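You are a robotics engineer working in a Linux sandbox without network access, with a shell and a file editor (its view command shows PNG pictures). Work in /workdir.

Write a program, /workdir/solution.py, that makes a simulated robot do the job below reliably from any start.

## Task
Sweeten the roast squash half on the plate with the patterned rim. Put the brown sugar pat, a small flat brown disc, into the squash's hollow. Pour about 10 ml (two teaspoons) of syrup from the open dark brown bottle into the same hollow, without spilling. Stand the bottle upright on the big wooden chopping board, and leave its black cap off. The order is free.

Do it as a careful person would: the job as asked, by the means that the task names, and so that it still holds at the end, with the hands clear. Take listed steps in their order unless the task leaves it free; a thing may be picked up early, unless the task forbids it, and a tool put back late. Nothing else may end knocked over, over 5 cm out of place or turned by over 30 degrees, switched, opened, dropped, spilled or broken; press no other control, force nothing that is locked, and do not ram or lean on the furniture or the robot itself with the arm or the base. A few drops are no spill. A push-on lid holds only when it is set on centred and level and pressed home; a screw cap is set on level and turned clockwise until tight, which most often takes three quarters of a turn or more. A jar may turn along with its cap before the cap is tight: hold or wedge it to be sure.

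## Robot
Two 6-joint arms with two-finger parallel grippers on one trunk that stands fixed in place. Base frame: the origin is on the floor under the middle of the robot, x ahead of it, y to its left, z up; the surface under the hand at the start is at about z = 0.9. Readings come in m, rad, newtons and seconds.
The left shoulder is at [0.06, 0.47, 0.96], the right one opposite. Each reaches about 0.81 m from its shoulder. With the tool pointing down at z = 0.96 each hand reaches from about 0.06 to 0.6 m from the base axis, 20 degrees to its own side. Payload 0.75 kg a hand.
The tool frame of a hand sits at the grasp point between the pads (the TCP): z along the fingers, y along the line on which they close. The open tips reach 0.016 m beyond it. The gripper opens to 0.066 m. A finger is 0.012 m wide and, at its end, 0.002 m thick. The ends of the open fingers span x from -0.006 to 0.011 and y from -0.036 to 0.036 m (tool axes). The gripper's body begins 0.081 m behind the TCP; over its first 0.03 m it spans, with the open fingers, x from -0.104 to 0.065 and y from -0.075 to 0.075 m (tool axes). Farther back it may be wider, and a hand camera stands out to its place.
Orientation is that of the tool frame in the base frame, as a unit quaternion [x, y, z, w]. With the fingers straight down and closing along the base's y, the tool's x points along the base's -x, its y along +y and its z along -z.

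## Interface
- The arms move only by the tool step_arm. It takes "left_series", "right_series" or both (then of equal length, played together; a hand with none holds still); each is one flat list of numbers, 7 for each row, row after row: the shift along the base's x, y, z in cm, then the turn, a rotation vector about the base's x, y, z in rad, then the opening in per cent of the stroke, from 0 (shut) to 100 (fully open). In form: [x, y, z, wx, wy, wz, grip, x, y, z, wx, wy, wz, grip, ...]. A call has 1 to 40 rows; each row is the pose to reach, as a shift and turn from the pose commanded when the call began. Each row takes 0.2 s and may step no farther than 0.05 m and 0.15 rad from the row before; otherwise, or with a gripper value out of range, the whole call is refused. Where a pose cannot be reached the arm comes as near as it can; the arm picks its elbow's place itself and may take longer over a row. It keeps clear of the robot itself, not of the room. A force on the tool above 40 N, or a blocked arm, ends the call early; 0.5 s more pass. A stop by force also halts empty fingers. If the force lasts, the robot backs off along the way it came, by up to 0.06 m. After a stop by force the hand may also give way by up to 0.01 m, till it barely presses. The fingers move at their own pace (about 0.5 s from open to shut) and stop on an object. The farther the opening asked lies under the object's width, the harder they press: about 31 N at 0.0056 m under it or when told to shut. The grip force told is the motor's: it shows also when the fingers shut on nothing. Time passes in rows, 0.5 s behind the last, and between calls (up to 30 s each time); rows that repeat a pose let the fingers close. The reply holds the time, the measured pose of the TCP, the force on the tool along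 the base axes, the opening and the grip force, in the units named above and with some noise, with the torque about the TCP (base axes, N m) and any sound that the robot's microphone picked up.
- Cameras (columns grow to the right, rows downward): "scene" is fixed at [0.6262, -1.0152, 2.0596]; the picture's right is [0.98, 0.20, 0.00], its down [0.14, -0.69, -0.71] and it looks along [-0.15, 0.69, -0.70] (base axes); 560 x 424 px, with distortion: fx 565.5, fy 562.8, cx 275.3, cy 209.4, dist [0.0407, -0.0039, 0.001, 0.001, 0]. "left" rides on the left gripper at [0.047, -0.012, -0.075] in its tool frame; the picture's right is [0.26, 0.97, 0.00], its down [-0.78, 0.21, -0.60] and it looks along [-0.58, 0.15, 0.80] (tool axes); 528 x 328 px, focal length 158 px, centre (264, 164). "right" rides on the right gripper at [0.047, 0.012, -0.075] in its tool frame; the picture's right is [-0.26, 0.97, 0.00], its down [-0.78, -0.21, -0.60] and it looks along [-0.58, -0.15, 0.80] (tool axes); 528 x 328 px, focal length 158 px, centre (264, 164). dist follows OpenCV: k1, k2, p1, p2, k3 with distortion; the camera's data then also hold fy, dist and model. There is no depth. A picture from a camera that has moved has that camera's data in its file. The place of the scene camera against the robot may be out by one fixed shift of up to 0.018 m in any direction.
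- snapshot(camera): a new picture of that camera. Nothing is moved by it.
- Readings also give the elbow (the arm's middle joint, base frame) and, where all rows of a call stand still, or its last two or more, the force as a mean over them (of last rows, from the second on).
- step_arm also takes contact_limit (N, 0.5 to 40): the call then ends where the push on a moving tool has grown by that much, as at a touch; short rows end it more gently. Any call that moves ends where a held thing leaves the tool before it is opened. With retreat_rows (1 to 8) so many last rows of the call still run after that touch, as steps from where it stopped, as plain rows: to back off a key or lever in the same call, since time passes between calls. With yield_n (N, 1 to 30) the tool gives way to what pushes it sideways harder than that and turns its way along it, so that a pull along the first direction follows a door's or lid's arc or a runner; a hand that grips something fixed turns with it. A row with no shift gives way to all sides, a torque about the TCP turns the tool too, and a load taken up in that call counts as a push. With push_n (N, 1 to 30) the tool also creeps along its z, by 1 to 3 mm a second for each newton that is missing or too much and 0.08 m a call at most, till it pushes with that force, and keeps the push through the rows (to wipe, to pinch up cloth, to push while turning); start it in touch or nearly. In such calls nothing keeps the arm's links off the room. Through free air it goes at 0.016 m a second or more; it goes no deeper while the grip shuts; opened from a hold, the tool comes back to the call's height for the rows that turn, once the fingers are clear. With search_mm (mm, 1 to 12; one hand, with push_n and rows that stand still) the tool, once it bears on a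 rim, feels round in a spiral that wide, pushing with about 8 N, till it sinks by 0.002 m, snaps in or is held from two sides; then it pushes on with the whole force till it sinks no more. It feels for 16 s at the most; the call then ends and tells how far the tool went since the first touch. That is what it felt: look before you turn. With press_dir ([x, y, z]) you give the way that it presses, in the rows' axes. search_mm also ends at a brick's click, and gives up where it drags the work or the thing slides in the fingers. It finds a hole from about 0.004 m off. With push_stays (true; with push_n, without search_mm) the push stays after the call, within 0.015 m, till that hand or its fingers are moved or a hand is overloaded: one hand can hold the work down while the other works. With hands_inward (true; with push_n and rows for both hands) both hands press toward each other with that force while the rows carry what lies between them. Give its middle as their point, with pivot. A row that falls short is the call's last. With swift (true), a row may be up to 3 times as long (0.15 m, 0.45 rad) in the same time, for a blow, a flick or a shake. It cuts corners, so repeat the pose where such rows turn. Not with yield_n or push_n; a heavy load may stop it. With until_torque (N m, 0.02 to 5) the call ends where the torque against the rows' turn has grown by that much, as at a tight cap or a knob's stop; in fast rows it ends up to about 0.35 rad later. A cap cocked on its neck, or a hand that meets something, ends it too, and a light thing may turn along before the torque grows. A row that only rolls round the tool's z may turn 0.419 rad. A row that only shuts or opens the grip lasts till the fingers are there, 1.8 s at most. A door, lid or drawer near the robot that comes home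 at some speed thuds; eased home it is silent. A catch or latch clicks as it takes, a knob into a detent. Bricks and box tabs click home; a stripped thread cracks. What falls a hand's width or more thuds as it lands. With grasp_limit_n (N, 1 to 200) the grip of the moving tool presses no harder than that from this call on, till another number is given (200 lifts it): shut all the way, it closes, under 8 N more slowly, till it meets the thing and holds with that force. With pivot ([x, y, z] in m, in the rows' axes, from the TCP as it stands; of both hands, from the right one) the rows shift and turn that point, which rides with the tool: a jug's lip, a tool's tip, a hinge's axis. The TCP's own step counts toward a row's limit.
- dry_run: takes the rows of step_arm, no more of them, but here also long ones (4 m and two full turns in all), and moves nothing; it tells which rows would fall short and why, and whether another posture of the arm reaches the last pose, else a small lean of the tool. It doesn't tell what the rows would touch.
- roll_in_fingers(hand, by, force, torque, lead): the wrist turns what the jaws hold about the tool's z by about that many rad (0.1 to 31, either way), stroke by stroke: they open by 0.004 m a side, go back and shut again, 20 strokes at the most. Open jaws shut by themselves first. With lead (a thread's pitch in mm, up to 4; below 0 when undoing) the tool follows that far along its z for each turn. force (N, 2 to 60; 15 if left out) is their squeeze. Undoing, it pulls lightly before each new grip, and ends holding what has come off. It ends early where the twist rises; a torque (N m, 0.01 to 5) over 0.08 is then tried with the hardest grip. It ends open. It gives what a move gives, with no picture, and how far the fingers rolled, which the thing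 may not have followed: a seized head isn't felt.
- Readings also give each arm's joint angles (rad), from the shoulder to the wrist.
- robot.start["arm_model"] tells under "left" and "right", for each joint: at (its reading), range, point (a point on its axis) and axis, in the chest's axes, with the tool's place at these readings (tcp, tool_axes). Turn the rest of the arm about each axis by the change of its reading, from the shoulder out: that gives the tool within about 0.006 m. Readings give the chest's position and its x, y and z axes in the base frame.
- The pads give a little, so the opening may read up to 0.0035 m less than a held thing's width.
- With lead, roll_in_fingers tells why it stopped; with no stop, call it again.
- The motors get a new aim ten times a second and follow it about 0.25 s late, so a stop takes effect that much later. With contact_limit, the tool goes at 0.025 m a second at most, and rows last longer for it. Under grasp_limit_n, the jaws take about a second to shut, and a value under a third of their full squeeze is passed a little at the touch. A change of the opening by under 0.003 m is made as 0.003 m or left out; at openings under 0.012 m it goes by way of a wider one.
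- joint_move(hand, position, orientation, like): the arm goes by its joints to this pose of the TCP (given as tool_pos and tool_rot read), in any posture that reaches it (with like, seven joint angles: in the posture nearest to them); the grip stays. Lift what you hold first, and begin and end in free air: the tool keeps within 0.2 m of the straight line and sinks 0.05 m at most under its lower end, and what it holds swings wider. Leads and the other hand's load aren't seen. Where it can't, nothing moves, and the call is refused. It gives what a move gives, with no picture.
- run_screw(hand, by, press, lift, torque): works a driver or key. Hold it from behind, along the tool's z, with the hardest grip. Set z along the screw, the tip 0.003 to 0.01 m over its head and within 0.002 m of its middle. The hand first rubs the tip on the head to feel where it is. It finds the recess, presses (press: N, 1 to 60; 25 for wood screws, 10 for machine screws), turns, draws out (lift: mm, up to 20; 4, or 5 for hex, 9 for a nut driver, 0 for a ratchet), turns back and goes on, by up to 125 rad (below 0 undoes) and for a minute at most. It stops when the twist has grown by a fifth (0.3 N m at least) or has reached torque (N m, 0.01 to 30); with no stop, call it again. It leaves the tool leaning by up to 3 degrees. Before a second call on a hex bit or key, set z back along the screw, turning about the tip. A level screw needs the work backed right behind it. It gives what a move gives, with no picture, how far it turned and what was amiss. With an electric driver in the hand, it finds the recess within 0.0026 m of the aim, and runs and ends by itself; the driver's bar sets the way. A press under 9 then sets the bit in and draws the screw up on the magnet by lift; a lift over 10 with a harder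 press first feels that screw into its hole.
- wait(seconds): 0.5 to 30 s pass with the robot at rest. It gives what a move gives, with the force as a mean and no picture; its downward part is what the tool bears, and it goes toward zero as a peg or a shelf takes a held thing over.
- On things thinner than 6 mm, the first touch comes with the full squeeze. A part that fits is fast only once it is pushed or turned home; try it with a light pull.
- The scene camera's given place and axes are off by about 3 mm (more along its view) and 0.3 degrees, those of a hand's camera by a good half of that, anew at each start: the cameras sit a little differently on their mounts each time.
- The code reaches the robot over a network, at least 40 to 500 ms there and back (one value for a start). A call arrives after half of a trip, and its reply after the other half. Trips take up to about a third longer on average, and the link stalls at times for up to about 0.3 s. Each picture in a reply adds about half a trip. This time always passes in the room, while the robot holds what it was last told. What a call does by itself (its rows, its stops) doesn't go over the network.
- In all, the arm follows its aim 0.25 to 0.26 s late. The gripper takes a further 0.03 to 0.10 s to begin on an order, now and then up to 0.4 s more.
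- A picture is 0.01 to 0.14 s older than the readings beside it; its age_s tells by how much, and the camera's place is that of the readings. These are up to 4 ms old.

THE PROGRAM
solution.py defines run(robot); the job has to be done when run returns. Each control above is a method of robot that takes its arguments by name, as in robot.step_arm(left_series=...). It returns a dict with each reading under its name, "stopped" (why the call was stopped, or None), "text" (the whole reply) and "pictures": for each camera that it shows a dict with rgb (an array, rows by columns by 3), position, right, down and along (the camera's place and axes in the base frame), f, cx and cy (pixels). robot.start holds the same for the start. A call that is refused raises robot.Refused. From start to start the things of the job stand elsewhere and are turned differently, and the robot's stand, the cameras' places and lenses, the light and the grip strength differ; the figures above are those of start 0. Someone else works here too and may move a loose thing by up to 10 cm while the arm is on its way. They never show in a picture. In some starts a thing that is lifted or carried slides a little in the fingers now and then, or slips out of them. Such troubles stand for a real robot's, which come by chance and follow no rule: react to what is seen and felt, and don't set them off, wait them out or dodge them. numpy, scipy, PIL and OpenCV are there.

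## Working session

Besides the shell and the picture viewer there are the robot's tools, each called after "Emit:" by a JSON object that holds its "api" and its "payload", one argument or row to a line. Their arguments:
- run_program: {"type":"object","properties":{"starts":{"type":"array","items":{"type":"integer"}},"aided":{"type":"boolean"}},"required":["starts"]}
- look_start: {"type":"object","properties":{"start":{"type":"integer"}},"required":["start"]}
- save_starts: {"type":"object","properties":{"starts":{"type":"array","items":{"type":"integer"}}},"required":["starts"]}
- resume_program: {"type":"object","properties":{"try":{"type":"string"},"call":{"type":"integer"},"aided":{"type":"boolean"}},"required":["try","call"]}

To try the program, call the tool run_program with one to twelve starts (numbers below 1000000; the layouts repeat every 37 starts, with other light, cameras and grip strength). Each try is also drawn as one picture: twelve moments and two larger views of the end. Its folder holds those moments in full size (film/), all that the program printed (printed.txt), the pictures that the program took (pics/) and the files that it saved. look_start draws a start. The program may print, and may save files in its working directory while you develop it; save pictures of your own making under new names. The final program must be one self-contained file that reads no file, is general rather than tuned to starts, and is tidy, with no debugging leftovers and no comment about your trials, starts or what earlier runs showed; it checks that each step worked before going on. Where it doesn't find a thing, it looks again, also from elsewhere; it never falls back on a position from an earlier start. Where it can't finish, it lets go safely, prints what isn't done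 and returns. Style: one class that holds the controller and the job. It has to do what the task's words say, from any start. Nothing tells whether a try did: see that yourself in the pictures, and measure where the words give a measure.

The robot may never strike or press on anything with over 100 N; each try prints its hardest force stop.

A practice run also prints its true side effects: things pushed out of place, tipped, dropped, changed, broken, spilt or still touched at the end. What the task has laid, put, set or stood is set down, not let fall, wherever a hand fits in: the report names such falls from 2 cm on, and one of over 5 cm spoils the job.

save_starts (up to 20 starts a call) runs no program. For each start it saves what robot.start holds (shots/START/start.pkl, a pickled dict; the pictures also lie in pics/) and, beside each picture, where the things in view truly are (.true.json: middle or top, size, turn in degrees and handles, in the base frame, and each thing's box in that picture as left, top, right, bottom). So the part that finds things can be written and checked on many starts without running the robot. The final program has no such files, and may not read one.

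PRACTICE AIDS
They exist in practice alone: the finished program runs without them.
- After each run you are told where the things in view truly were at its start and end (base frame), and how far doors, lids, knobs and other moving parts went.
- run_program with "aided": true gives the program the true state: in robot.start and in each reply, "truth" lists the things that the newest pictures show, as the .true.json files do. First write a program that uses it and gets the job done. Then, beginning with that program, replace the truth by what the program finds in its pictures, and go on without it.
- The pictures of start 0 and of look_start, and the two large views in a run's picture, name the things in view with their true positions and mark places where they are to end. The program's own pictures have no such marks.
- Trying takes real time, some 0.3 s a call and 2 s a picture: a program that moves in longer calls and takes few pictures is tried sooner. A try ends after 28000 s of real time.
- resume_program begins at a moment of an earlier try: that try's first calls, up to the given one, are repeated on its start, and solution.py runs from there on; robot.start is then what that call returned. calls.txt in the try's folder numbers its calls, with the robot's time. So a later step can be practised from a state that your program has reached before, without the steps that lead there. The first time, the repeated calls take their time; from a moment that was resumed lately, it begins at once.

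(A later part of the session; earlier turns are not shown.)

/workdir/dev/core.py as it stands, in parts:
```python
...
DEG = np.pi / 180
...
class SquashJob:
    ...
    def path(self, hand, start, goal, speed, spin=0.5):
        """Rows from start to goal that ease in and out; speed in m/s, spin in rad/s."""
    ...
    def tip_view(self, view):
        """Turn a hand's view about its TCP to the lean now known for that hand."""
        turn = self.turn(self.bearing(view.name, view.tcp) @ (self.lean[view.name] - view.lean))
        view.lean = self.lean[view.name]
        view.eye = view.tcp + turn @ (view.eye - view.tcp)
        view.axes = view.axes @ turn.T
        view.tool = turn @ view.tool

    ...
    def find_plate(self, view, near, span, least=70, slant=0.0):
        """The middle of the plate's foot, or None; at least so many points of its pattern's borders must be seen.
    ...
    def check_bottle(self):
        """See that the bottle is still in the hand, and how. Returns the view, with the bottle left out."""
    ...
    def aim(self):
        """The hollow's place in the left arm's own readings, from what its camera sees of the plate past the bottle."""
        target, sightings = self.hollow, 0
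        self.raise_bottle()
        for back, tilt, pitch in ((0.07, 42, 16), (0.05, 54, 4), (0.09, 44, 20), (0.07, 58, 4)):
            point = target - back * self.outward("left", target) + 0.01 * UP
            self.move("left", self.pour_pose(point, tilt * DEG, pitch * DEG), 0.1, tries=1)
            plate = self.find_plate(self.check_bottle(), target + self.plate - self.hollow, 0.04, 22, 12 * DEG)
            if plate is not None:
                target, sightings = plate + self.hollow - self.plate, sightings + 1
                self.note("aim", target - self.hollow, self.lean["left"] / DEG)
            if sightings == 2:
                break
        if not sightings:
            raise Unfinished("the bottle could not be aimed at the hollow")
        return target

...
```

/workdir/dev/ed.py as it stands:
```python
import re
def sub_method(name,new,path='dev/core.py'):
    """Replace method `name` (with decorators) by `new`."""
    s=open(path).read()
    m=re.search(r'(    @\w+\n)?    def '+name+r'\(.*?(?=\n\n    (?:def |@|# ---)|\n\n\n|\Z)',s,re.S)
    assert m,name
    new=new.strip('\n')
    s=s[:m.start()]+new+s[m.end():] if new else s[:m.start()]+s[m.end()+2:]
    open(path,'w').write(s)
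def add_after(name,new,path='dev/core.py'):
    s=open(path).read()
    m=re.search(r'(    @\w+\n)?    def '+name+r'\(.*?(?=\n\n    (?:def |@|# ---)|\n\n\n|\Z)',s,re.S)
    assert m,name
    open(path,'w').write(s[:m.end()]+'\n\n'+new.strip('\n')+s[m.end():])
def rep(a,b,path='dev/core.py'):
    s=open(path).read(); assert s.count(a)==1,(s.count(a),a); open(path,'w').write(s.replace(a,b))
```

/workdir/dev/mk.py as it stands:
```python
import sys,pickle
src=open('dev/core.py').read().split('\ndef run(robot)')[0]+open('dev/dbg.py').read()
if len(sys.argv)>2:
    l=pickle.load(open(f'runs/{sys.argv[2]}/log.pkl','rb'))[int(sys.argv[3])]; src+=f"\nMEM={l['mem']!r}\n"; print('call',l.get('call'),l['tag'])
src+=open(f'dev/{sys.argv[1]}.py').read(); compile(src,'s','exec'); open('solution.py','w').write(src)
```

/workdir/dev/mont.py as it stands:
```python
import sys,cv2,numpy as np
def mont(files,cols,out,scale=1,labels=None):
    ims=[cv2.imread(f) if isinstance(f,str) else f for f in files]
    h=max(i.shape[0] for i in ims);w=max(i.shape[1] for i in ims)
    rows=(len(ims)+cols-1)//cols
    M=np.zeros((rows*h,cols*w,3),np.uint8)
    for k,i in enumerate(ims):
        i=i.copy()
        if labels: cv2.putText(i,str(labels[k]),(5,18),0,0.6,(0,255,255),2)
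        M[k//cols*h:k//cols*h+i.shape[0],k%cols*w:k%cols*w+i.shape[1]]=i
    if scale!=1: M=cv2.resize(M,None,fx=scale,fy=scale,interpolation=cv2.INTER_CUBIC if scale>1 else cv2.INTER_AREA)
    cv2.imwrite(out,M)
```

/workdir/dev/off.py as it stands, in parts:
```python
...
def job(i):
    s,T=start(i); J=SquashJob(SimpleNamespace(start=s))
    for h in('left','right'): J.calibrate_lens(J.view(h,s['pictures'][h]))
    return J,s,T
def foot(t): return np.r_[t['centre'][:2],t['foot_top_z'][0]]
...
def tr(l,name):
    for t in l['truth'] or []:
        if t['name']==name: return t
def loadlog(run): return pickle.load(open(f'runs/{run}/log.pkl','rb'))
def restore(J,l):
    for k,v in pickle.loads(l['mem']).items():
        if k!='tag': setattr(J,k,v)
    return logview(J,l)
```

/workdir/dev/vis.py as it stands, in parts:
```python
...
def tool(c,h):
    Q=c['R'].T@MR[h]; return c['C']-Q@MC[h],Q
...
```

```bash
cd /workdir; cat > /tmp/t3.py <<'E'
import sys; sys.path.insert(0,'dev')
from off import *
import glob
J,s,T=job(17); N=[]
J.note=lambda *a:N.append(a)
E={}
for d in sys.argv[1:]:
    L=loadlog(d)
    ids=[k for k,l in enumerate(L) if 'check_bottle' in l['tag']][1:3]
    for mode in ('wide','wide+narrow'):
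      lean=None; tgt=None; out=[]
      for i in ids:
        v=restore(J,L[i]); 
        if lean is not None: J.lean['left']=lean; J.tip_view(v)
        J.look=lambda n:v; v=J.check_bottle()
        near=J.plate if tgt is None else tgt
        f=J.find_plate(v,near,0.04,22,12*DEG) if mode=='wide' or lean is None else J.find_plate(v,near,0.03,22)
        if f is None: out.append(None); continue
        lean=J.lean['left'].copy(); tgt=f
        tb=tr(L[i],'maple syrup bottle'); pl=[t for t in L[i]['truth'] if 'plate' in t['name'] and abs(t['centre'][0]-0.41)<0.03][0]
        c=v.tcp+v.tool@(J.held.foot+0.075*J.held.axis)
        e=(np.array(tb['centre'])-foot(pl))-(c-f); out.append(np.round(e*1000).astype(int).tolist()); E.setdefault((mode,len(out)),[]).append(e*1000)
      print(d,mode,out)
for k,v in E.items(): print(k,np.round(np.mean(v,0),1),np.round(np.std(v,0),1))
E
python3 /tmp/t3.py 040_start17 040_start15 040_start10 040_start16 040_start18 036_start14 036_start9 036_start11  033_start6 033_start8
```

```text
040_start17 wide [[-10, 7, -2], [-7, 2, 2]]
040_start17 wide+narrow [[-10, 7, -2], [-6, 7, -3]]
040_start15 wide [[-10, 2, -2], [-5, 2, 4]]
040_start15 wide+narrow [[-10, 2, -2], [-6, 5, 1]]
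040_start10 wide [[0, -1, -2], [-2, -2, -1]]
040_start10 wide+narrow [[0, -1, -2], [-2, -2, -1]]
040_start16 wide [[2, -5, -2], [-5, -8, 2]]
040_start16 wide+narrow [[2, -5, -2], [0, 1, 1]]
040_start18 wide [[-2, 0, -2], [-1, 0, 3]]
040_start18 wide+narrow [[-2, 0, -2], [0, 5, 0]]
036_start14 wide [[-6, -2, 0], [-8, -8, 3]]
036_start14 wide+narrow [[-6, -2, 0], [-4, 1, -1]]
036_start9 wide [[-3, 2, -1], [0, 1, 4]]
036_start9 wide+narrow [[-3, 2, -1], [-3, 0, 0]]
036_start11 wide [[-4, -3, -1], [-7, -8, 3]]
036_start11 wide+narrow [[-4, -3, -1], [-4, -1, 0]]
033_start6 wide [[-1, -1, 0], [-2, 0, 4]]
033_start6 wide+narrow [[-1, -1, 0], [-2, 3, -1]]
033_start8 wide [[9, -6, -3], [5, -2, 2]]
033_start8 wide+narrow [[9, -6, -3], [3, -1, 0]]
('wide', 1) [-2.5 -0.8 -1.4] [5.4 3.8 0.8]
('wide', 2) [-3.  -2.3  2.7] [3.7 3.9 1.5]
('wide+narrow', 1) [-2.5 -0.8 -1.4] [5.4 3.8 0.8]
('wide+narrow', 2) [-2.4  1.9 -0.4] [2.8 2.9 1. ]
```

```bash
cd /workdir; cat > /tmp/e1.py <<'E'
import sys; sys.path.insert(0,'dev')
from ed import *
rep('''            plate = self.find_plate(self.check_bottle(), target + self.plate - self.hollow, 0.04, 22, 12 * DEG)
''','''            slant = 0 if sightings else 12 * DEG
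            plate = self.find_plate(self.check_bottle(), target + self.plate - self.hollow, 0.04, 22, slant)
''')
E
python3 /tmp/e1.py; python3 dev/mk.py full; ls runs/040_start10 runs/040_start10/film; cat > dev/last.py <<'E'
"""last right-camera pour picture + final scene crop for runs: last.py RUN..."""
from off import *
import glob
ims=[];lab=[]
for r in sys.argv[1:]:
  for d in sorted(glob.glob(f'runs/{r}_start*') if '_' not in r else [f'runs/{r}'],key=lambda d:int(d.split('start')[1])):
    L=pickle.load(open(d+'/log.pkl','rb')); ps=[l for l in L if l['tag'].endswith('pour')]
    if not ps: continue
    im=np.asarray(ps[-1]['pic']['rgb'],np.uint8)[...,::-1]
    ims.append((255*(im/255)**.8).astype(np.uint8)); lab.append(d[5:])
mont(ims,3,'dev/m0.png',labels=lab)
E
python3 dev/last.py 040
```

```text
runs/040_start10:
calls.txt
film
film.png
log.pkl
moves.txt
notes.txt
pics
printed.txt
solution.py

runs/040_start10/film:
00_0s.png
01_12s.png
02_35s.png
03_56s.png
04_82s.png
05_96s.png
06_123s.png
07_147s.png
08_190s.png
09_223s.png
10_272s.png
11_308s.png
```

View /workdir/dev/m0.png

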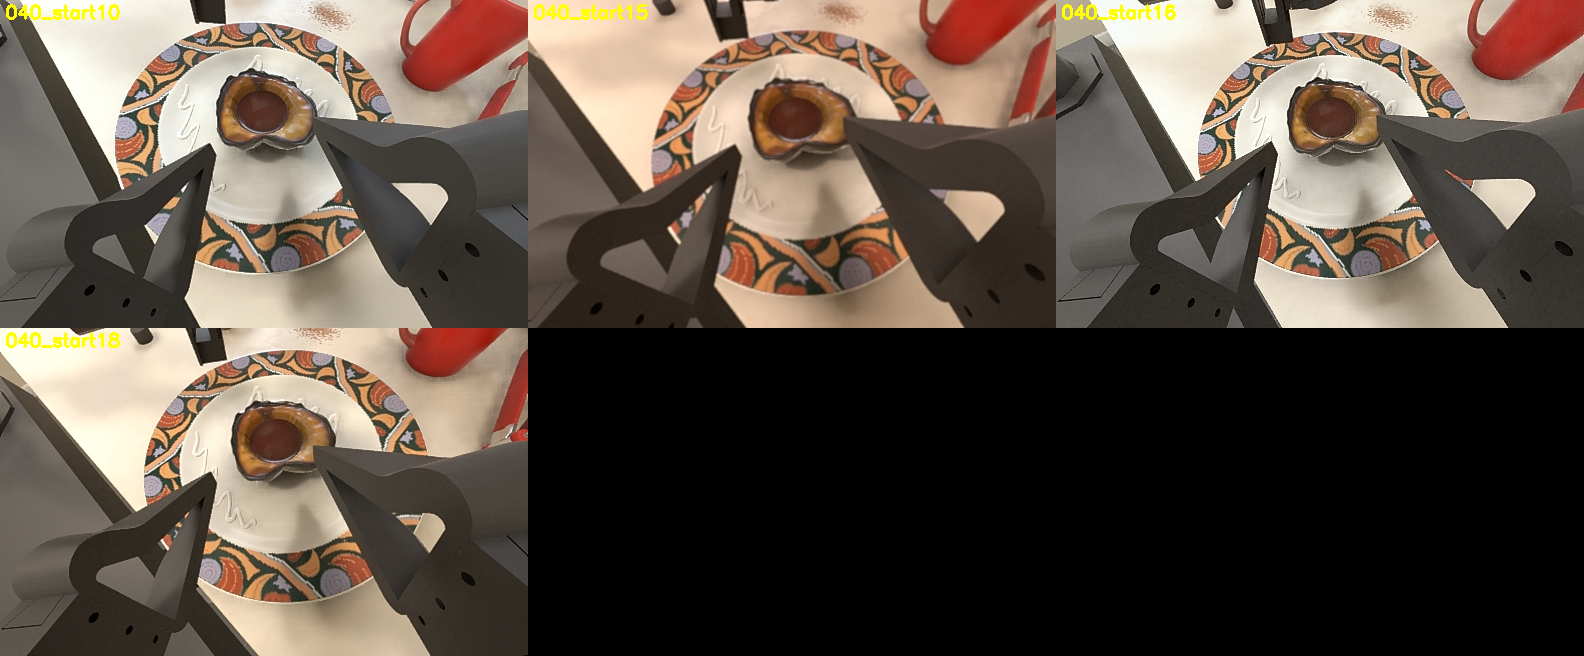

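Emit:
{"api": "run_program", "payload": {
  "starts": [17,37,38,39,40,41],
  "aided": true
}}

```text
start 17: the program ran to its end; ended at 211 s after 155 calls; force stops 0; side effects: none; picture: runs/041_start17/film.png
truly, at the start (base frame, m): brown sugar pat middle [0.321, -0.317, 0.905], turned 50.0 degrees; squash top [0.41, 0.0, 0.919], turned -90.0 degrees; maple syrup bottle middle [0.427, 0.267, 0.975], turned 152.0 degrees; roast squash half middle [0.406, -0.007, 0.927], turned -90.0 degrees; butcher block board middle [0.774, 0.533, 0.919], turned -90.0 degrees; patterned plate middle [0.41, 0.0, 0.913], turned -90.0 degrees; syrup bottle cap middle [0.45, 0.35, 0.909], turned -90.0 degrees; steel vanilla cup middle [0.615, 0.282, 0.953], turned -90.0 degrees; mug middle [0.66, -0.06, 0.947], turned 110.0 degrees; cinnamon stick middle [0.603, 0.437, 0.942], turned -148.0 degrees
truly, at the end (base frame, m): squash top [0.408, 0.0, 0.919], turned -89.0 degrees; maple syrup bottle middle [0.696, 0.544, 1.013], turned -170.0 degrees; roast squash half middle [0.405, -0.008, 0.927], turned -89.0 degrees; butcher block board middle [0.774, 0.533, 0.919], turned -90.0 degrees; syrup bottle cap middle [0.45, 0.35, 0.909], turned -90.0 degrees; cinnamon stick middle [0.603, 0.437, 0.942], turned -148.0 degrees; spice grater middle [0.576, 0.625, 0.947], turned -93.0 degrees; steel vanilla cup middle [0.615, 0.282, 0.953], turned -90.0 degrees; top baking cabinet drawer middle [0.477, -0.37, 0.779], slid to 0.0 (shut 0.0, open 0.475)
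truly, parts that move: top baking cabinet drawer slides from 0 (shut) to 475 (open) mm: 0 at the start, 0 to 0 on the way, 0 at the end; second baking cabinet drawer slides from 0 (shut) to 475 (open) mm: 0 at the start, 0 to 0 on the way, 0 at the end; dial turns from 0 (shut) to 355 (open) degrees: 0 at the start, 0 to 0 on the way, 0 at the end; mill crank turns from 0 (shut) to 360 (open) degrees: 0 at the start, 0 to 0 on the way, 0 at the end; pepper mill plunger slides from 0 (shut) to 16 (open) mm: -0 at the start, -0 to -0 on the way, -0 at the end

start 37: the program ran to its end; ended at 225 s after 159 calls; force stops 0; side effects: none; picture: runs/041_start37/film.png
truly, at the start (base frame, m): brown sugar pat middle [0.281, -0.401, 0.905], turned -172.0 degrees; squash top [0.41, -0.1, 0.919], turned -90.0 degrees; maple syrup bottle middle [0.435, 0.129, 0.975], turned -25.0 degrees; roast squash half middle [0.406, -0.107, 0.927], turned -90.0 degrees; butcher block board middle [0.774, 0.433, 0.919], turned -90.0 degrees; patterned plate middle [0.41, -0.1, 0.913], turned -90.0 degrees; syrup bottle cap middle [0.45, 0.25, 0.909], turned -90.0 degrees; steel vanilla cup middle [0.615, 0.182, 0.953], turned -90.0 degrees
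truly, at the end (base frame, m): squash top [0.41, -0.1, 0.919], turned -90.0 degrees; maple syrup bottle middle [0.694, 0.455, 1.013], turned 16.0 degrees; roast squash half middle [0.406, -0.107, 0.927], turned -90.0 degrees; butcher block board middle [0.774, 0.433, 0.919], turned -90.0 degrees; spice grater middle [0.576, 0.525, 0.947], turned -93.0 degrees; syrup bottle cap middle [0.45, 0.25, 0.909], turned -90.0 degrees; cinnamon stick middle [0.603, 0.337, 0.942], turned -148.0 degrees; patterned plate middle [0.41, -0.1, 0.913], turned -90.0 degrees
truly, parts that move: top baking cabinet drawer slides from 0 (shut) to 475 (open) mm: 0 at the start, 0 to 0 on the way, 0 at the end; second baking cabinet drawer slides from 0 (shut) to 475 (open) mm: 0 at the start, 0 to 0 on the way, 0 at the end; dial turns from 0 (shut) to 355 (open) degrees: 0 at the start, 0 to 0 on the way, 0 at the end; kitchen scale tare button slides from 0 (shut) to 2 (open) mm: -0 at the start, -0 to -0 on the way, -0 at the end; mill crank turns from 0 (shut) to 360 (open) degrees: 0 at the start, 0 to 0 on the way, 0 at the end; pepper mill plunger slides from 0 (shut) to 16 (open) mm: -0 at the start, -0 to -0 on the way, -0 at the end

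start 38: the program ran to its end; ended at 302 s after 207 calls; force stops 0; side effects: none; picture: runs/041_start38/film.png
truly, at the start (base frame, m): brown sugar pat middle [0.285, -0.331, 0.905], turned -13.0 degrees; squash top [0.41, -0.1, 0.919], turned -90.0 degrees; maple syrup bottle middle [0.35, 0.217, 0.975], turned 178.0 degrees; roast squash half middle [0.406, -0.107, 0.927], turned -90.0 degrees; butcher block board middle [0.774, 0.433, 0.919], turned -90.0 degrees; patterned plate middle [0.41, -0.1, 0.913], turned -90.0 degrees; syrup bottle cap middle [0.45, 0.25, 0.909], turned -90.0 degrees; steel vanilla cup middle [0.615, 0.182, 0.953], turned -90.0 degrees
truly, at the end (base frame, m): squash top [0.41, -0.1, 0.919], turned -90.0 degrees; maple syrup bottle middle [0.695, 0.445, 1.013], turned -147.0 degrees; roast squash half middle [0.406, -0.107, 0.927], turned -90.0 degrees; butcher block board middle [0.774, 0.433, 0.919], turned -90.0 degrees; spice grater middle [0.576, 0.525, 0.947], turned -93.0 degrees; syrup bottle cap middle [0.45, 0.25, 0.909], turned -90.0 degrees; cinnamon stick middle [0.603, 0.337, 0.942], turned -148.0 degrees; patterned plate middle [0.41, -0.1, 0.913], turned -90.0 degrees
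truly, parts that move: top baking cabinet drawer slides from 0 (shut) to 475 (open) mm: 0 at the start, 0 to 0 on the way, 0 at the end; second baking cabinet drawer slides from 0 (shut) to 475 (open) mm: 0 at the start, 0 to 0 on the way, 0 at the end; dial turns from 0 (shut) to 355 (open) degrees: 0 at the start, 0 to 0 on the way, 0 at the end; mill crank turns from 0 (shut) to 360 (open) degrees: 0 at the start, 0 to 0 on the way, 0 at the end; pepper mill plunger slides from 0 (shut) to 16 (open) mm: -0 at the start, -0 to -0 on the way, -0 at the end

start 39: the program ran to its end; ended at 216 s after 163 calls; force stops 0; side effects: none; picture: runs/041_start39/film.png
truly, at the start (base frame, m): brown sugar pat middle [0.28, -0.336, 0.905], turned 69.0 degrees; squash top [0.41, -0.05, 0.919], turned -90.0 degrees; maple syrup bottle middle [0.484, 0.22, 0.975], turned -1.0 degrees; roast squash half middle [0.406, -0.057, 0.927], turned -90.0 degrees; butcher block board middle [0.774, 0.483, 0.919], turned -90.0 degrees; patterned plate middle [0.41, -0.05, 0.913], turned -90.0 degrees; syrup bottle cap middle [0.45, 0.3, 0.909], turned -90.0 degrees; steel vanilla cup middle [0.615, 0.232, 0.953], turned -90.0 degrees; cinnamon stick middle [0.603, 0.387, 0.942], turned -148.0 degrees; mug middle [0.66, -0.11, 0.947], turned 110.0 degrees
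truly, at the end (base frame, m): squash top [0.409, -0.05, 0.919], turned -89.0 degrees; maple syrup bottle middle [0.692, 0.511, 1.013], turned 25.0 degrees; roast squash half middle [0.405, -0.058, 0.927], turned -89.0 degrees; butcher block board middle [0.774, 0.483, 0.919], turned -90.0 degrees; syrup bottle cap middle [0.45, 0.3, 0.909], turned -90.0 degrees; spice grater middle [0.576, 0.575, 0.947], turned -93.0 degrees; cinnamon stick middle [0.603, 0.387, 0.942], turned -148.0 degrees; steel vanilla cup middle [0.615, 0.232, 0.953], turned -90.0 degrees; patterned plate middle [0.41, -0.05, 0.913], turned -90.0 degrees
truly, parts that move: top baking cabinet drawer slides from 0 (shut) to 475 (open) mm: 0 at the start, 0 to 0 on the way, 0 at the end; dial turns from 0 (shut) to 355 (open) degrees: 0 at the start, 0 to 0 on the way, 0 at the end; kitchen scale tare button slides from 0 (shut) to 2 (open) mm: -0 at the start, -0 to -0 on the way, -0 at the end; mill crank turns from 0 (shut) to 360 (open) degrees: 0 at the start, 0 to 0 on the way, 0 at the end; pepper mill plunger slides from 0 (shut) to 16 (open) mm: -0 at the start, -0 to -0 on the way, -0 at the end

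start 40: the program ran to its end; ended at 233 s after 191 calls; force stops 0; side effects: none; picture: runs/041_start40/film.png
truly, at the start (base frame, m): brown sugar pat middle [0.259, -0.376, 0.905], turned -138.0 degrees; squash top [0.41, -0.15, 0.919], turned -90.0 degrees; maple syrup bottle middle [0.378, 0.108, 0.975], turned 90.0 degrees; roast squash half middle [0.406, -0.157, 0.927], turned -90.0 degrees; butcher block board middle [0.782, 0.398, 0.919], turned 85.0 degrees; patterned plate middle [0.41, -0.15, 0.913], turned -90.0 degrees; syrup bottle cap middle [0.45, 0.2, 0.909], turned -90.0 degrees; mug middle [0.66, -0.21, 0.947], turned 110.0 degrees; sign card middle [0.595, 0.271, 0.938], turned 84.0 degrees
truly, at the end (base frame, m): squash top [0.408, -0.151, 0.919], turned -88.0 degrees; maple syrup bottle middle [0.589, 0.566, 1.013], turned 153.0 degrees; roast squash half middle [0.404, -0.159, 0.927], turned -88.0 degrees; butcher block board middle [0.782, 0.398, 0.919], turned 85.0 degrees; pepper mill plunger middle [0.587, 0.428, 1.13], slid to -0.0 (shut 0.0, open 0.016); pepper mill barrel middle [0.587, 0.428, 1.064], turned 85.0 degrees; mill crank middle [0.628, 0.394, 1.061], turned to 0.0 degrees (shut 0.0, open 360.0); steel pepper mill middle [0.587, 0.428, 0.982], turned 85.0 degrees; patterned plate middle [0.41, -0.15, 0.913], turned -90.0 degrees; mill hatch middle [0.65, 0.399, 1.016], turned to 0.0 degrees (shut 0.0, open 40.0); chrome crank mill middle [0.647, 0.423, 0.995], turned 7.0 degrees; syrup bottle cap middle [0.45, 0.2, 0.909], turned -90.0 degrees; sign card middle [0.595, 0.271, 0.938], turned 84.0 degrees; cinnamon stick middle [0.613, 0.674, 0.942], turned 79.0 degrees; cinnamon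 stick middle [0.631, 0.67, 0.942], turned 84.0 degrees; cinnamon stick middle [0.65, 0.665, 0.942], turned 89.0 degrees
truly, parts that move: pepper mill plunger slides from 0 (shut) to 16 (open) mm: -0 at the start, -0 to -0 on the way, -0 at the end; mill crank turns from 0 (shut) to 360 (open) degrees: 0 at the start, 0 to 0 on the way, 0 at the end; mill hatch turns from 0 (shut) to 40 (open) degrees: 0 at the start, 0 to 0 on the way, 0 at the end; top baking cabinet drawer slides from 0 (shut) to 475 (open) mm: 0 at the start, 0 to 0 on the way, 0 at the end; second baking cabinet drawer slides from 0 (shut) to 475 (open) mm: 0 at the start, 0 to 0 on the way, 0 at the end; dial turns from 0 (shut) to 355 (open) degrees: 0 at the start, 0 to 0 on the way, 0 at the end

start 41: the program ran to its end; ended at 262 s after 201 calls; force stops 2, the hardest at 40 N; side effects: none; picture: runs/041_start41/film.png
truly, at the start (base frame, m): brown sugar pat middle [0.359, -0.332, 0.905], turned 38.0 degrees; squash top [0.41, -0.15, 0.919], turned -90.0 degrees; maple syrup bottle middle [0.44, 0.113, 0.975], turned -136.0 degrees; roast squash half middle [0.406, -0.157, 0.927], turned -90.0 degrees; butcher block board middle [0.774, 0.383, 0.919], turned -90.0 degrees; patterned plate middle [0.41, -0.15, 0.913], turned -90.0 degrees; syrup bottle cap middle [0.45, 0.2, 0.909], turned -90.0 degrees; steel vanilla cup middle [0.615, 0.132, 0.953], turned -90.0 degrees; cinnamon stick middle [0.603, 0.287, 0.942], turned -148.0 degrees
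truly, at the end (base frame, m): squash top [0.409, -0.151, 0.919], turned -88.0 degrees; maple syrup bottle middle [0.705, 0.421, 1.013], turned -103.0 degrees; roast squash half middle [0.405, -0.158, 0.927], turned -88.0 degrees; butcher block board middle [0.774, 0.383, 0.919], turned -90.0 degrees; spice grater middle [0.576, 0.475, 0.947], turned -93.0 degrees; patterned plate middle [0.41, -0.15, 0.913], turned -90.0 degrees; cinnamon stick middle [0.603, 0.287, 0.942], turned -148.0 degrees; syrup bottle cap middle [0.45, 0.2, 0.909], turned -90.0 degrees; top baking cabinet drawer middle [0.477, -0.52, 0.779], slid to 0.0 (shut 0.0, open 0.475)
truly, parts that move: top baking cabinet drawer slides from 0 (shut) to 475 (open) mm: 0 at the start, 0 to 0 on the way, 0 at the end; second baking cabinet drawer slides from 0 (shut) to 475 (open) mm: 0 at the start, 0 to 0 on the way, 0 at the end; dial turns from 0 (shut) to 355 (open) degrees: 0 at the start, 0 to 0 on the way, 0 at the end; kitchen scale tare button slides from 0 (shut) to 2 (open) mm: -0 at the start, -0 to -0 on the way, -0 at the end; mill crank turns from 0 (shut) to 360 (open) degrees: 0 at the start, 0 to 0 on the way, 0 at the end; pepper mill plunger slides from 0 (shut) to 16 (open) mm: -0 at the start, -0 to -0 on the way, -0 at the end
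```

```bash
cd /workdir; python3 dev/rp.py 041 | cut -c1-330; python3 dev/last.py 041
```

```text
== runs/041_start17 
  pour 89.6:2.1 90.3:4.5 90.6:6.9 90.9:8.6 91.0:10.1 | noise [-0.12] => ['10.0217']
  shut ['0.017 4.4'] patspot ['1.974'] spot ['[0.696 0.542 0.938] 0.1008 0.1704 0.6401'] stands ['[0.6966 0.5437 0.9429] [0.696 0.542 0.938]']
  lip-hollow [ -4.   9. 143.] tilt 79 79.2 lean [ 0.2 -1.3  0. ] aim ['[-0.0368 -0.0002 -0.0059', '[-0.0323 0.0024 -0.0116']
  down 15 [ 0.001 -0.0002 0.0126 -0.0316 0.0045 0.0018] 0.012 [1.3, -1.0, 9.9] 8
  pat [([5, -4, 45], 1), ([-2, -1, 6], 0), ([-1, -1, 4], 0), ([-1, -1, 4], 0)] held ['0.0011 0.0001 1.0 14'] straddle 2
  maxforce [(22, '18r'), (26, '28r')] stops []
== runs/041_start37 
  pour 91.3:2.2 91.8:4.1 92.4:5.9 93.1:8.5 92.8:10.0 | noise [-0.27] => ['9.9992']
  shut ['0.0165 4.6'] patspot ['1.9484'] spot ['[0.696 0.446 0.938] 0.104 0.1736 0.6365'] stands ['[0.6987 0.4485 0.9361] [0.696 0.446 0.938]']
  lip-hollow [ -4.   1. 145.] tilt 82 81.3 lean [-2.   0.1  0. ] aim ['[-0.0014 -0.0219 -0.0003', '[-0.0072 -0.0208 0.0021']
  down 18 [ 0.0011 -0.001 0.0019 -0.0238 0.0081 -0.0018] 0.012 [4.6, -2.1, 8.6] 8
  pat [([-3, 5, 48], 1), ([-2, 1, 10], 1), ([-2, 0, 4], 0), ([-2, 0, 4], 0)] held ['0.0014 0.0001 1.0 13'] straddle 3
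  maxforce [(21, '72l'), (21, '71l')] stops []
== runs/041_start38 
  pour 91.3:2.0 92.0:3.5 92.8:5.9 93.1:7.9 93.6:9.7 | noise [-0.13] => ['9.7692']
  shut ['0.0187 5.1'] patspot ['1.9095'] spot ['[0.696 0.446 0.938] 0.1048 0.1744 0.6365'] stands ['[0.6992 0.4483 0.9349] [0.696 0.446 0.938]']
  lip-hollow [ -2.  -0. 138.] tilt 82 82.3 lean [2.1 0.8 0. ] aim ['[ 0.014 -0.019 0.0015', '[ 0.011 -0.0148 0.0022']
  down 24 [ 0.0009 -0.0003 -0.0008 -0.0269 0.0088 0.0021] 0.012 [6.3, 1.6, 10.5] 8
  pat [([-1, 6, 47], 1), ([-1, -3, 47], 2), ([-1, -2, 9], 2), ([-1, -2, 4], 0), ([-1, -2, 4], 0)] held ['-0.0025 -0.0003 0.9333 14'] straddle 14
  maxforce [(23, '181l'), (24, '180l')] stops []
== runs/041_start39 
  pour 89.6:0.9 90.7:3.1 91.1:4.8 91.9:7.2 92.2:10.5 | noise [-0.43] => ['10.6859']
  shut ['0.0161 6.0'] patspot ['2.0735'] spot ['[0.692 0.506 0.938] 0.1023 0.172 0.633'] stands ['[0.697  0.5079 0.933 ] [0.692 0.506 0.938]']
  lip-hollow [ -3.   2. 141.] tilt 83 80.9 lean [-0.9  0.1  0. ] aim ['[ 0.0025 -0.0072 0.0034', '[-0.0021 -0.0066 0.0061']
  down 21 [ 0.0018 -0.0003 0.0004 -0.0168 0.0019 -0.0002] 0.012 [2.5, -1.0, 9.0] 8
  pat [([3, 1, 43], 15), ([-2, -2, 8], 17), ([0, -3, 4], 0), ([0, -3, 4], 0)] held ['0.0031 -0.0003 0.9167 11'] straddle 1
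  maxforce [(22, '139l'), (22, '138l')] stops []
== runs/041_start40 
  pour 89.8:0.9 91.0:3.2 91.3:4.8 92.1:7.0 92.6:9.2 91.8:12.1 | noise [-0.06] => ['12.1169']
  shut ['0.017 4.7'] patspot ['1.8779'] spot ['[0.588 0.566 0.938] 0.044 0.1128 0.5367'] stands ['[0.59   0.5718 0.93  ] [0.588 0.566 0.938]']
  lip-hollow [ -2.   1. 148.] tilt 82 79.9 lean [2.9 0.8 0. ] aim ['[ 0.0194 0.0036 -0.0078', '[ 0.0107 -0.0018 -0.0039']
  down 21 [ 0.0024 0.0009 -0.0006 -0.028 -0.0125 0.0016] 0.012 [2.4, -1.3, 11.4] 8
  pat [([-1, 1, 50], 1), ([0, 0, 10], 1), ([-1, -1, 4], 0), ([-1, -1, 4], 0)] held ['-0.0005 0.0002 0.8462 11'] straddle 14
  maxforce [(24, '101l'), (27, '22r')] stops []
== runs/041_start41 
  pour 86.5:1.4 87.4:3.4 88.0:3.7 89.5:4.2 90.8:6.2 91.4:8.4 91.4:10.3 | noise [-0.09] => ['10.2609']
  shut ['0.017 3.8'] patspot ['1.9856'] spot ['[0.708 0.422 0.938] 0.108 0.18 0.6498'] stands ['[0.7076 0.4277 0.9367] [0.708 0.422 0.938]']
   [209.4 c165 p73] TROUBLE add_syrup ['stopped in row 3 (left hand): the force on the tool passed its limit at 40 N (the readings are from after the stop); the commanded pose is now the measured one']
  lip-hollow [ -3.   0. 141.] tilt 79 80.1 lean [ 4.1 -0.1  0. ] aim ['[ 0.007 -0.0124 0.0011', '[ 0.0059 -0.0117 0.0018']
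  down 21 [ 0.0007 0.0006 0.0084 -0.0188 -0.001 0.0215] 0.012 [4.1, -1.4, 9.7] 8
  pat [([-2, 8, 46], 1), ([-1, -3, 47], 1), ([0, -1, 11], 2), ([0, -1, 4], 0), ([0, -1, 4], 0)] held ['0.0025 0.0002 0.8571 12'] straddle 14
  maxforce [(25, '168l'), (29, '179l')] stops ['165  in row 3 (left hand): the force on the tool passed its limit at 40 N ', '168  in row 4 (left hand): the force on the tool passed its limit at 40 N ']
```

View /workdir/dev/m0.png

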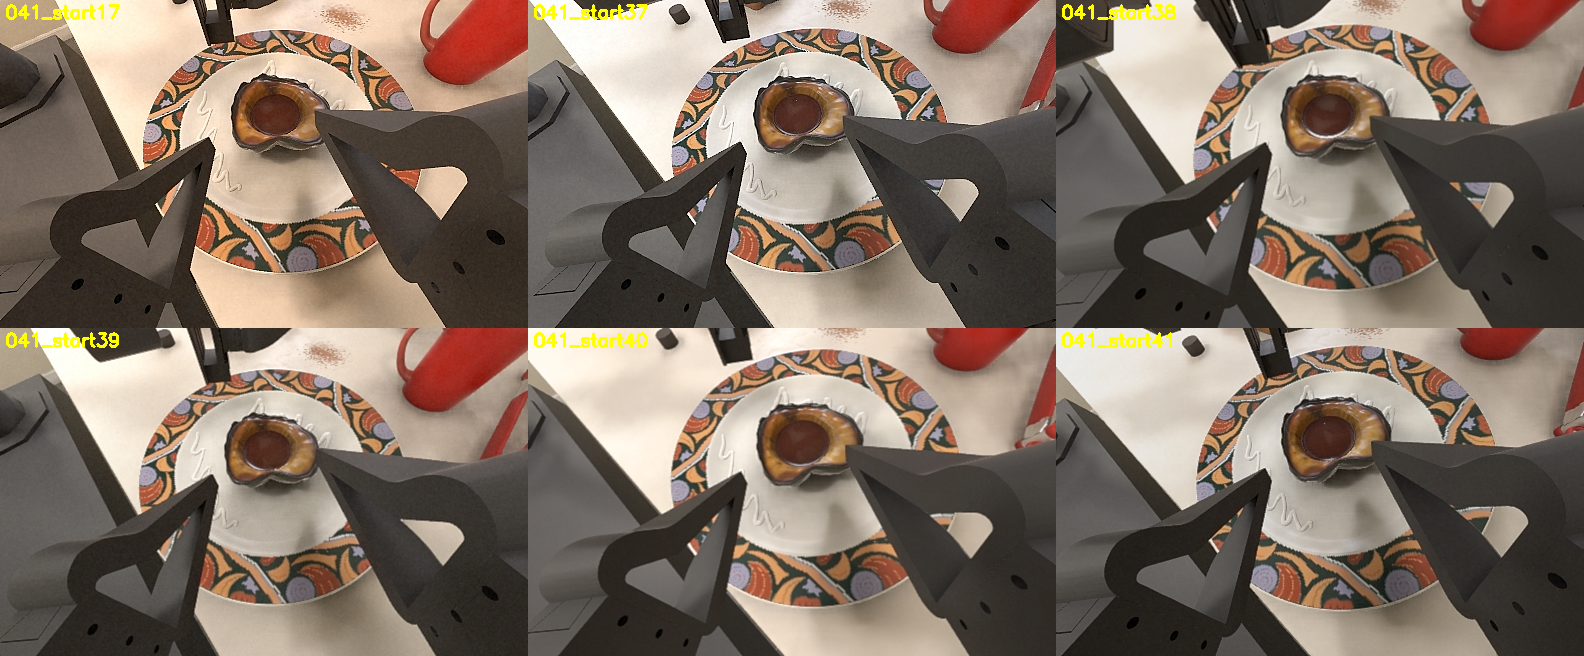

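```bash
cd /workdir; sed -n '/^15[0-9] /,/^18[0-9] /p' runs/041_start41/moves.txt | cut -c1-200 | head -30; for s in 38 40 41; do echo == $s; grep "straddle\|down" runs/041_start$s/notes.txt | grep -B3 straddle | cut -c1-130; done
```

```text
151 186.6 step_arm l pour 9 [ 0.498 -0.134  1.05 ] [0.8, 0.8, 0.5] [ 1.04  0.83  0.93 -1.91  0.38  0.67] 0.0495 
154 190.8 step_arm l pour 9 [ 0.498 -0.134  1.046] [-1.8, 3.4, 1.1] [ 1.04  0.84  0.94 -1.95  0.38  0.69] 0.0495 
157 195.3 step_arm l pour 9 [ 0.498 -0.134  1.043] [-1.9, 2.0, 2.3] [ 1.03  0.84  0.95 -1.97  0.39  0.73] 0.0495 
161 198.7 step_arm r move 4 [ 0.322 -0.211  1.02 ] [10.1, 10.3, -0.7] [ 0.78 -0.42  2.41  0.03  0.19  2.94] 0.0658 
162 200.6 step_arm r move 6 [ 0.295 -0.238  1.124] [0.8, 3.3, -8.6] [ 0.78 -0.64  2.19  0.01  0.65  2.96] 0.0658 
163 204.1 step_arm r move 13 [ 0.297 -0.402  1.14 ] [-7.4, -1.7, -12.5] [ 0.28 -0.64  1.93  0.    1.38  2.96] 0.0658 
164 208.0 step_arm l move 16 [ 0.484 -0.133  1.022] [-1.7, 4.5, -10.6] [ 1.05  0.84  0.79 -0.81  0.49  0.14] 0.0483 
165 209.4 step_arm l move 19 [ 0.478 -0.124  1.02 ] [-10.4, 21.6, -2.6] [ 1.05  0.78  0.89 -0.83  0.47  0.21] 0.0483 stopped in row 3 (left hand): the force on the tool passed its limit at 40 N (the r
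166 210.7 step_arm r set_grip 3 [ 0.298 -0.402  1.141] [1.2, -0.3, 0.1] [ 0.28 -0.64  1.93 -0.    1.39  2.97] 0.0658 
167 212.0 step_arm r set_grip 3 [ 0.298 -0.402  1.141] [0.0, -0.2, -0.7] [ 0.28 -0.64  1.93 -0.    1.39  2.97] 0.0658 
168 213.4 step_arm l move 19 [ 0.467 -0.112  0.979] [-10.3, 23.2, -0.9] [ 1.05  0.76  1.03 -0.86  0.43  0.31] 0.0483 stopped in row 4 (left hand): the force on the tool passed its limit at 40 N (the r
170 218.1 step_arm l move 18 [0.289 0.14  1.049] [8.8, -13.5, -4.0] [ 0.99 -0.35  2.29 -0.22  0.21  0.33] 0.0483 
171 222.6 step_arm l move 19 [0.449 0.444 1.049] [-13.1, 1.0, -6.1] [ 0.09 -0.4   2.33 -0.26  0.19  0.38] 0.0483 
173 228.1 step_arm l move 19 [0.73  0.422 1.042] [-24.0, 1.9, -7.5] [ 0.08  0.52  1.22 -0.09  0.34  0.16] 0.0483 
174 229.0 step_arm l nudge 1 [0.73  0.422 1.042] [-16.7, 2.1, -7.9] [ 0.08  0.52  1.21 -0.09  0.35  0.16] 0.0483 
175 229.9 step_arm l nudge 1 [0.73  0.42  1.043] [13.2, -1.4, 0.5] [ 0.08  0.52  1.21 -0.08  0.35  0.15] 0.0483 
176 230.8 step_arm l nudge 1 [0.73  0.42  1.042] [22.7, -1.5, 0.0] [ 0.08  0.52  1.22 -0.09  0.34  0.16] 0.0483 
177 231.7 step_arm l nudge 1 [0.729 0.421 1.04 ] [23.8, -2.4, -3.8] [ 0.08  0.52  1.22 -0.09  0.34  0.16] 0.0483 
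179 234.2 step_arm l nudge 2 [0.728 0.421 1.032] [29.5, -2.0, -2.3] [ 0.08  0.52  1.26 -0.11  0.29  0.17] 0.0483 
180 235.4 step_arm l nudge 2 [0.728 0.42  1.028] [24.8, -2.6, -3.6] [ 0.08  0.52  1.29 -0.13  0.24  0.18] 0.0474 
== 38
[23.3 c15 p7] down [-0.0003 -0.0002  0.0053 -0.0055  0.001  -0.0019] 0.003 [0.5, 0.1, 7.7] 8.8
[24.5 c16 p7] down [-0.0003 -0.0002  0.0018  0.0048  0.0017 -0.0021] 0.003 [-1.3, 0.8, 5.6] 8.8
[25.7 c17 p7] down [ 0.     -0.0005  0.0013  0.0032 -0.0001 -0.0041] 0.003 [0.1, -0.4, 19.5] 8.8
[26.8 c19 p8] straddle 0.0009 -0.0001 0.0008 [2.4, -0.9, -4.8]
[28.2 c21 p9] straddle 0.0015 -0.0001 0.0008 [3.9, 2.6, -6.2]
[29.7 c23 p10] straddle 0.0028 0.0007 0.0008 [-1.1, -3.0, -9.4]
[31.2 c25 p11] straddle -0.0002 0.0004 -0.0033 [-6.5, -2.8, -7.3]
[32.6 c27 p12] straddle -0.002 -0.0001 -0.004 [-1.9, -0.9, 4.3]
[34.1 c29 p13] straddle -0.0031 -0.0008 -0.0009 [1.1, -0.3, 8.2]
[35.6 c31 p14] straddle -0.0019 -0.0006 0.001 [4.5, 1.6, 10.5]
[37.1 c33 p15] straddle -0.0016 -0.0007 0.001 [13.1, 7.3, 4.1]
[38.6 c35 p16] straddle -0.0002 -0.0004 0.0007 [13.0, 6.1, 1.2]
[40.0 c37 p17] straddle 0.0015 0.0002 0.0008 [8.3, 3.8, -2.6]
[41.5 c39 p18] straddle 0.0022 0.0003 0.0007 [3.7, 2.2, -4.7]
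[43.0 c41 p19] straddle 0.0031 0.0009 0.0006 [-0.1, -2.0, -7.0]
[44.5 c43 p20] straddle 0.0012 0.0008 -0.0015 [-8.8, -5.7, -3.9]
[46.0 c45 p21] straddle 0.0007 0.0007 -0.0019 [-5.5, -2.5, 2.3]
== 40
[24.1 c20 p7] down [ 0.0007  0.0006  0.0051 -0.0092  0.0049  0.0009] 0.003 [-0.2, 1.0, 8.5] 8
[25.1 c21 p7] down [ 0.0004 -0.      0.0019 -0.0005 -0.0049 -0.0005] 0.003 [-0.6, -2.3, 11.5] 8
[26.1 c22 p7] down [ 0.0007 -0.0001  0.0017 -0.0027 -0.0065 -0.0005] 0.003 [-4.0, -2.7, 26.8] 8
[26.9 c24 p8] straddle 0.0013 0.0003 0.0009 [1.4, -1.0, -8.4]
[27.8 c26 p9] straddle 0.0024 0.0005 0.0007 [-0.8, 1.2, -9.0]
[28.8 c28 p10] straddle 0.0006 0.0009 -0.0016 [-2.0, -1.9, -8.5]
[29.7 c30 p11] straddle 0.0006 0.0009 -0.0019 [-5.0, -2.3, -0.4]
[30.6 c32 p12] straddle -0.0017 0.0004 -0.0022 [-0.7, 0.9, 6.2]
[31.5 c34 p13] straddle -0.0023 -0.001 -0.0011 [-0.5, 1.0, 8.4]
[32.4 c36 p14] straddle -0.0014 -0.0013 0.0007 [3.1, 3.7, 15.0]
[33.3 c38 p15] straddle -0.0013 -0.001 0.0007 [7.8, 1.2, 5.7]
[34.2 c40 p16] straddle -0.0013 -0.0008 0.0007 [12.5, 3.6, 1.0]
[35.2 c42 p17] straddle 0.0004 0.0003 0.0007 [13.4, 3.6, -0.5]
[36.1 c44 p18] straddle 0.0025 0.0009 0.0006 [9.5, 2.8, -4.7]
[37.0 c46 p19] straddle 0.0025 0.0009 0.0006 [-1.3, -2.1, -2.9]
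[37.9 c48 p20] straddle 0.0022 0.0009 0.0004 [-8.6, -4.6, -2.8]
[38.8 c50 p21] straddle 0.0009 0.0003 0.0006 [-9.5, -3.0, -0.8]
== 41
[27.0 c21 p7] down [ 0.0004  0.0001  0.0042 -0.0002  0.0007 -0.0014] 0.003 [2.2, 0.0, 6.7] 8
[28.1 c22 p7] down [ 0.0011  0.0002  0.0017  0.0018  0.0021 -0.0013] 0.003 [2.1, 0.1, 8.4] 8
[29.1 c23 p7] down [ 0.0008  0.0002  0.0003 -0.0002  0.0024 -0.0016] 0.003 [1.1, 1.2, 14.9] 8
[30.0 c25 p8] straddle -0.0024 -0.0013 0.0008 [-1.3, -0.5, -2.6]
[31.2 c27 p9] straddle -0.0021 -0.0009 0.0011 [12.4, 3.7, -0.2]
[32.3 c29 p10] straddle -0.0001 0.0001 0.0011 [12.9, 4.3, -2.8]
[33.5 c31 p11] straddle 0.0017 0.0005 0.001 [12.0, 5.9, -3.9]
[34.6 c33 p12] straddle 0.0028 0.0007 0.0009 [4.6, 2.0, -7.6]
[35.8 c35 p13] straddle 0.0032 0.0007 0.0006 [-2.6, -0.4, -8.8]
[36.9 c37 p14] straddle 0.0007 0.0007 -0.0022 [-7.5, -4.6, -5.8]
[38.1 c39 p15] straddle 0.0002 0.0007 -0.0028 [-4.8, -1.6, 1.0]
[39.4 c41 p16] straddle -0.0026 0.0004 -0.0026 [-2.7, -0.8, 4.8]
[40.5 c43 p17] straddle -0.0025 -0.0001 -0.0009 [3.0, 3.5, 7.0]
[41.6 c45 p18] straddle -0.0012 -0.0002 0.001 [4.0, 2.8, 8.7]
[42.9 c47 p19] straddle -0.0013 -0.0004 0.001 [5.2, 3.7, 6.5]
[44.0 c49 p20] straddle -0.0012 -0.0003 0.001 [4.7, 4.6, 2.1]
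[45.2 c51 p21] straddle -0.0011 -0.0003 0.001 [4.0, 3.0, -2.9]
```

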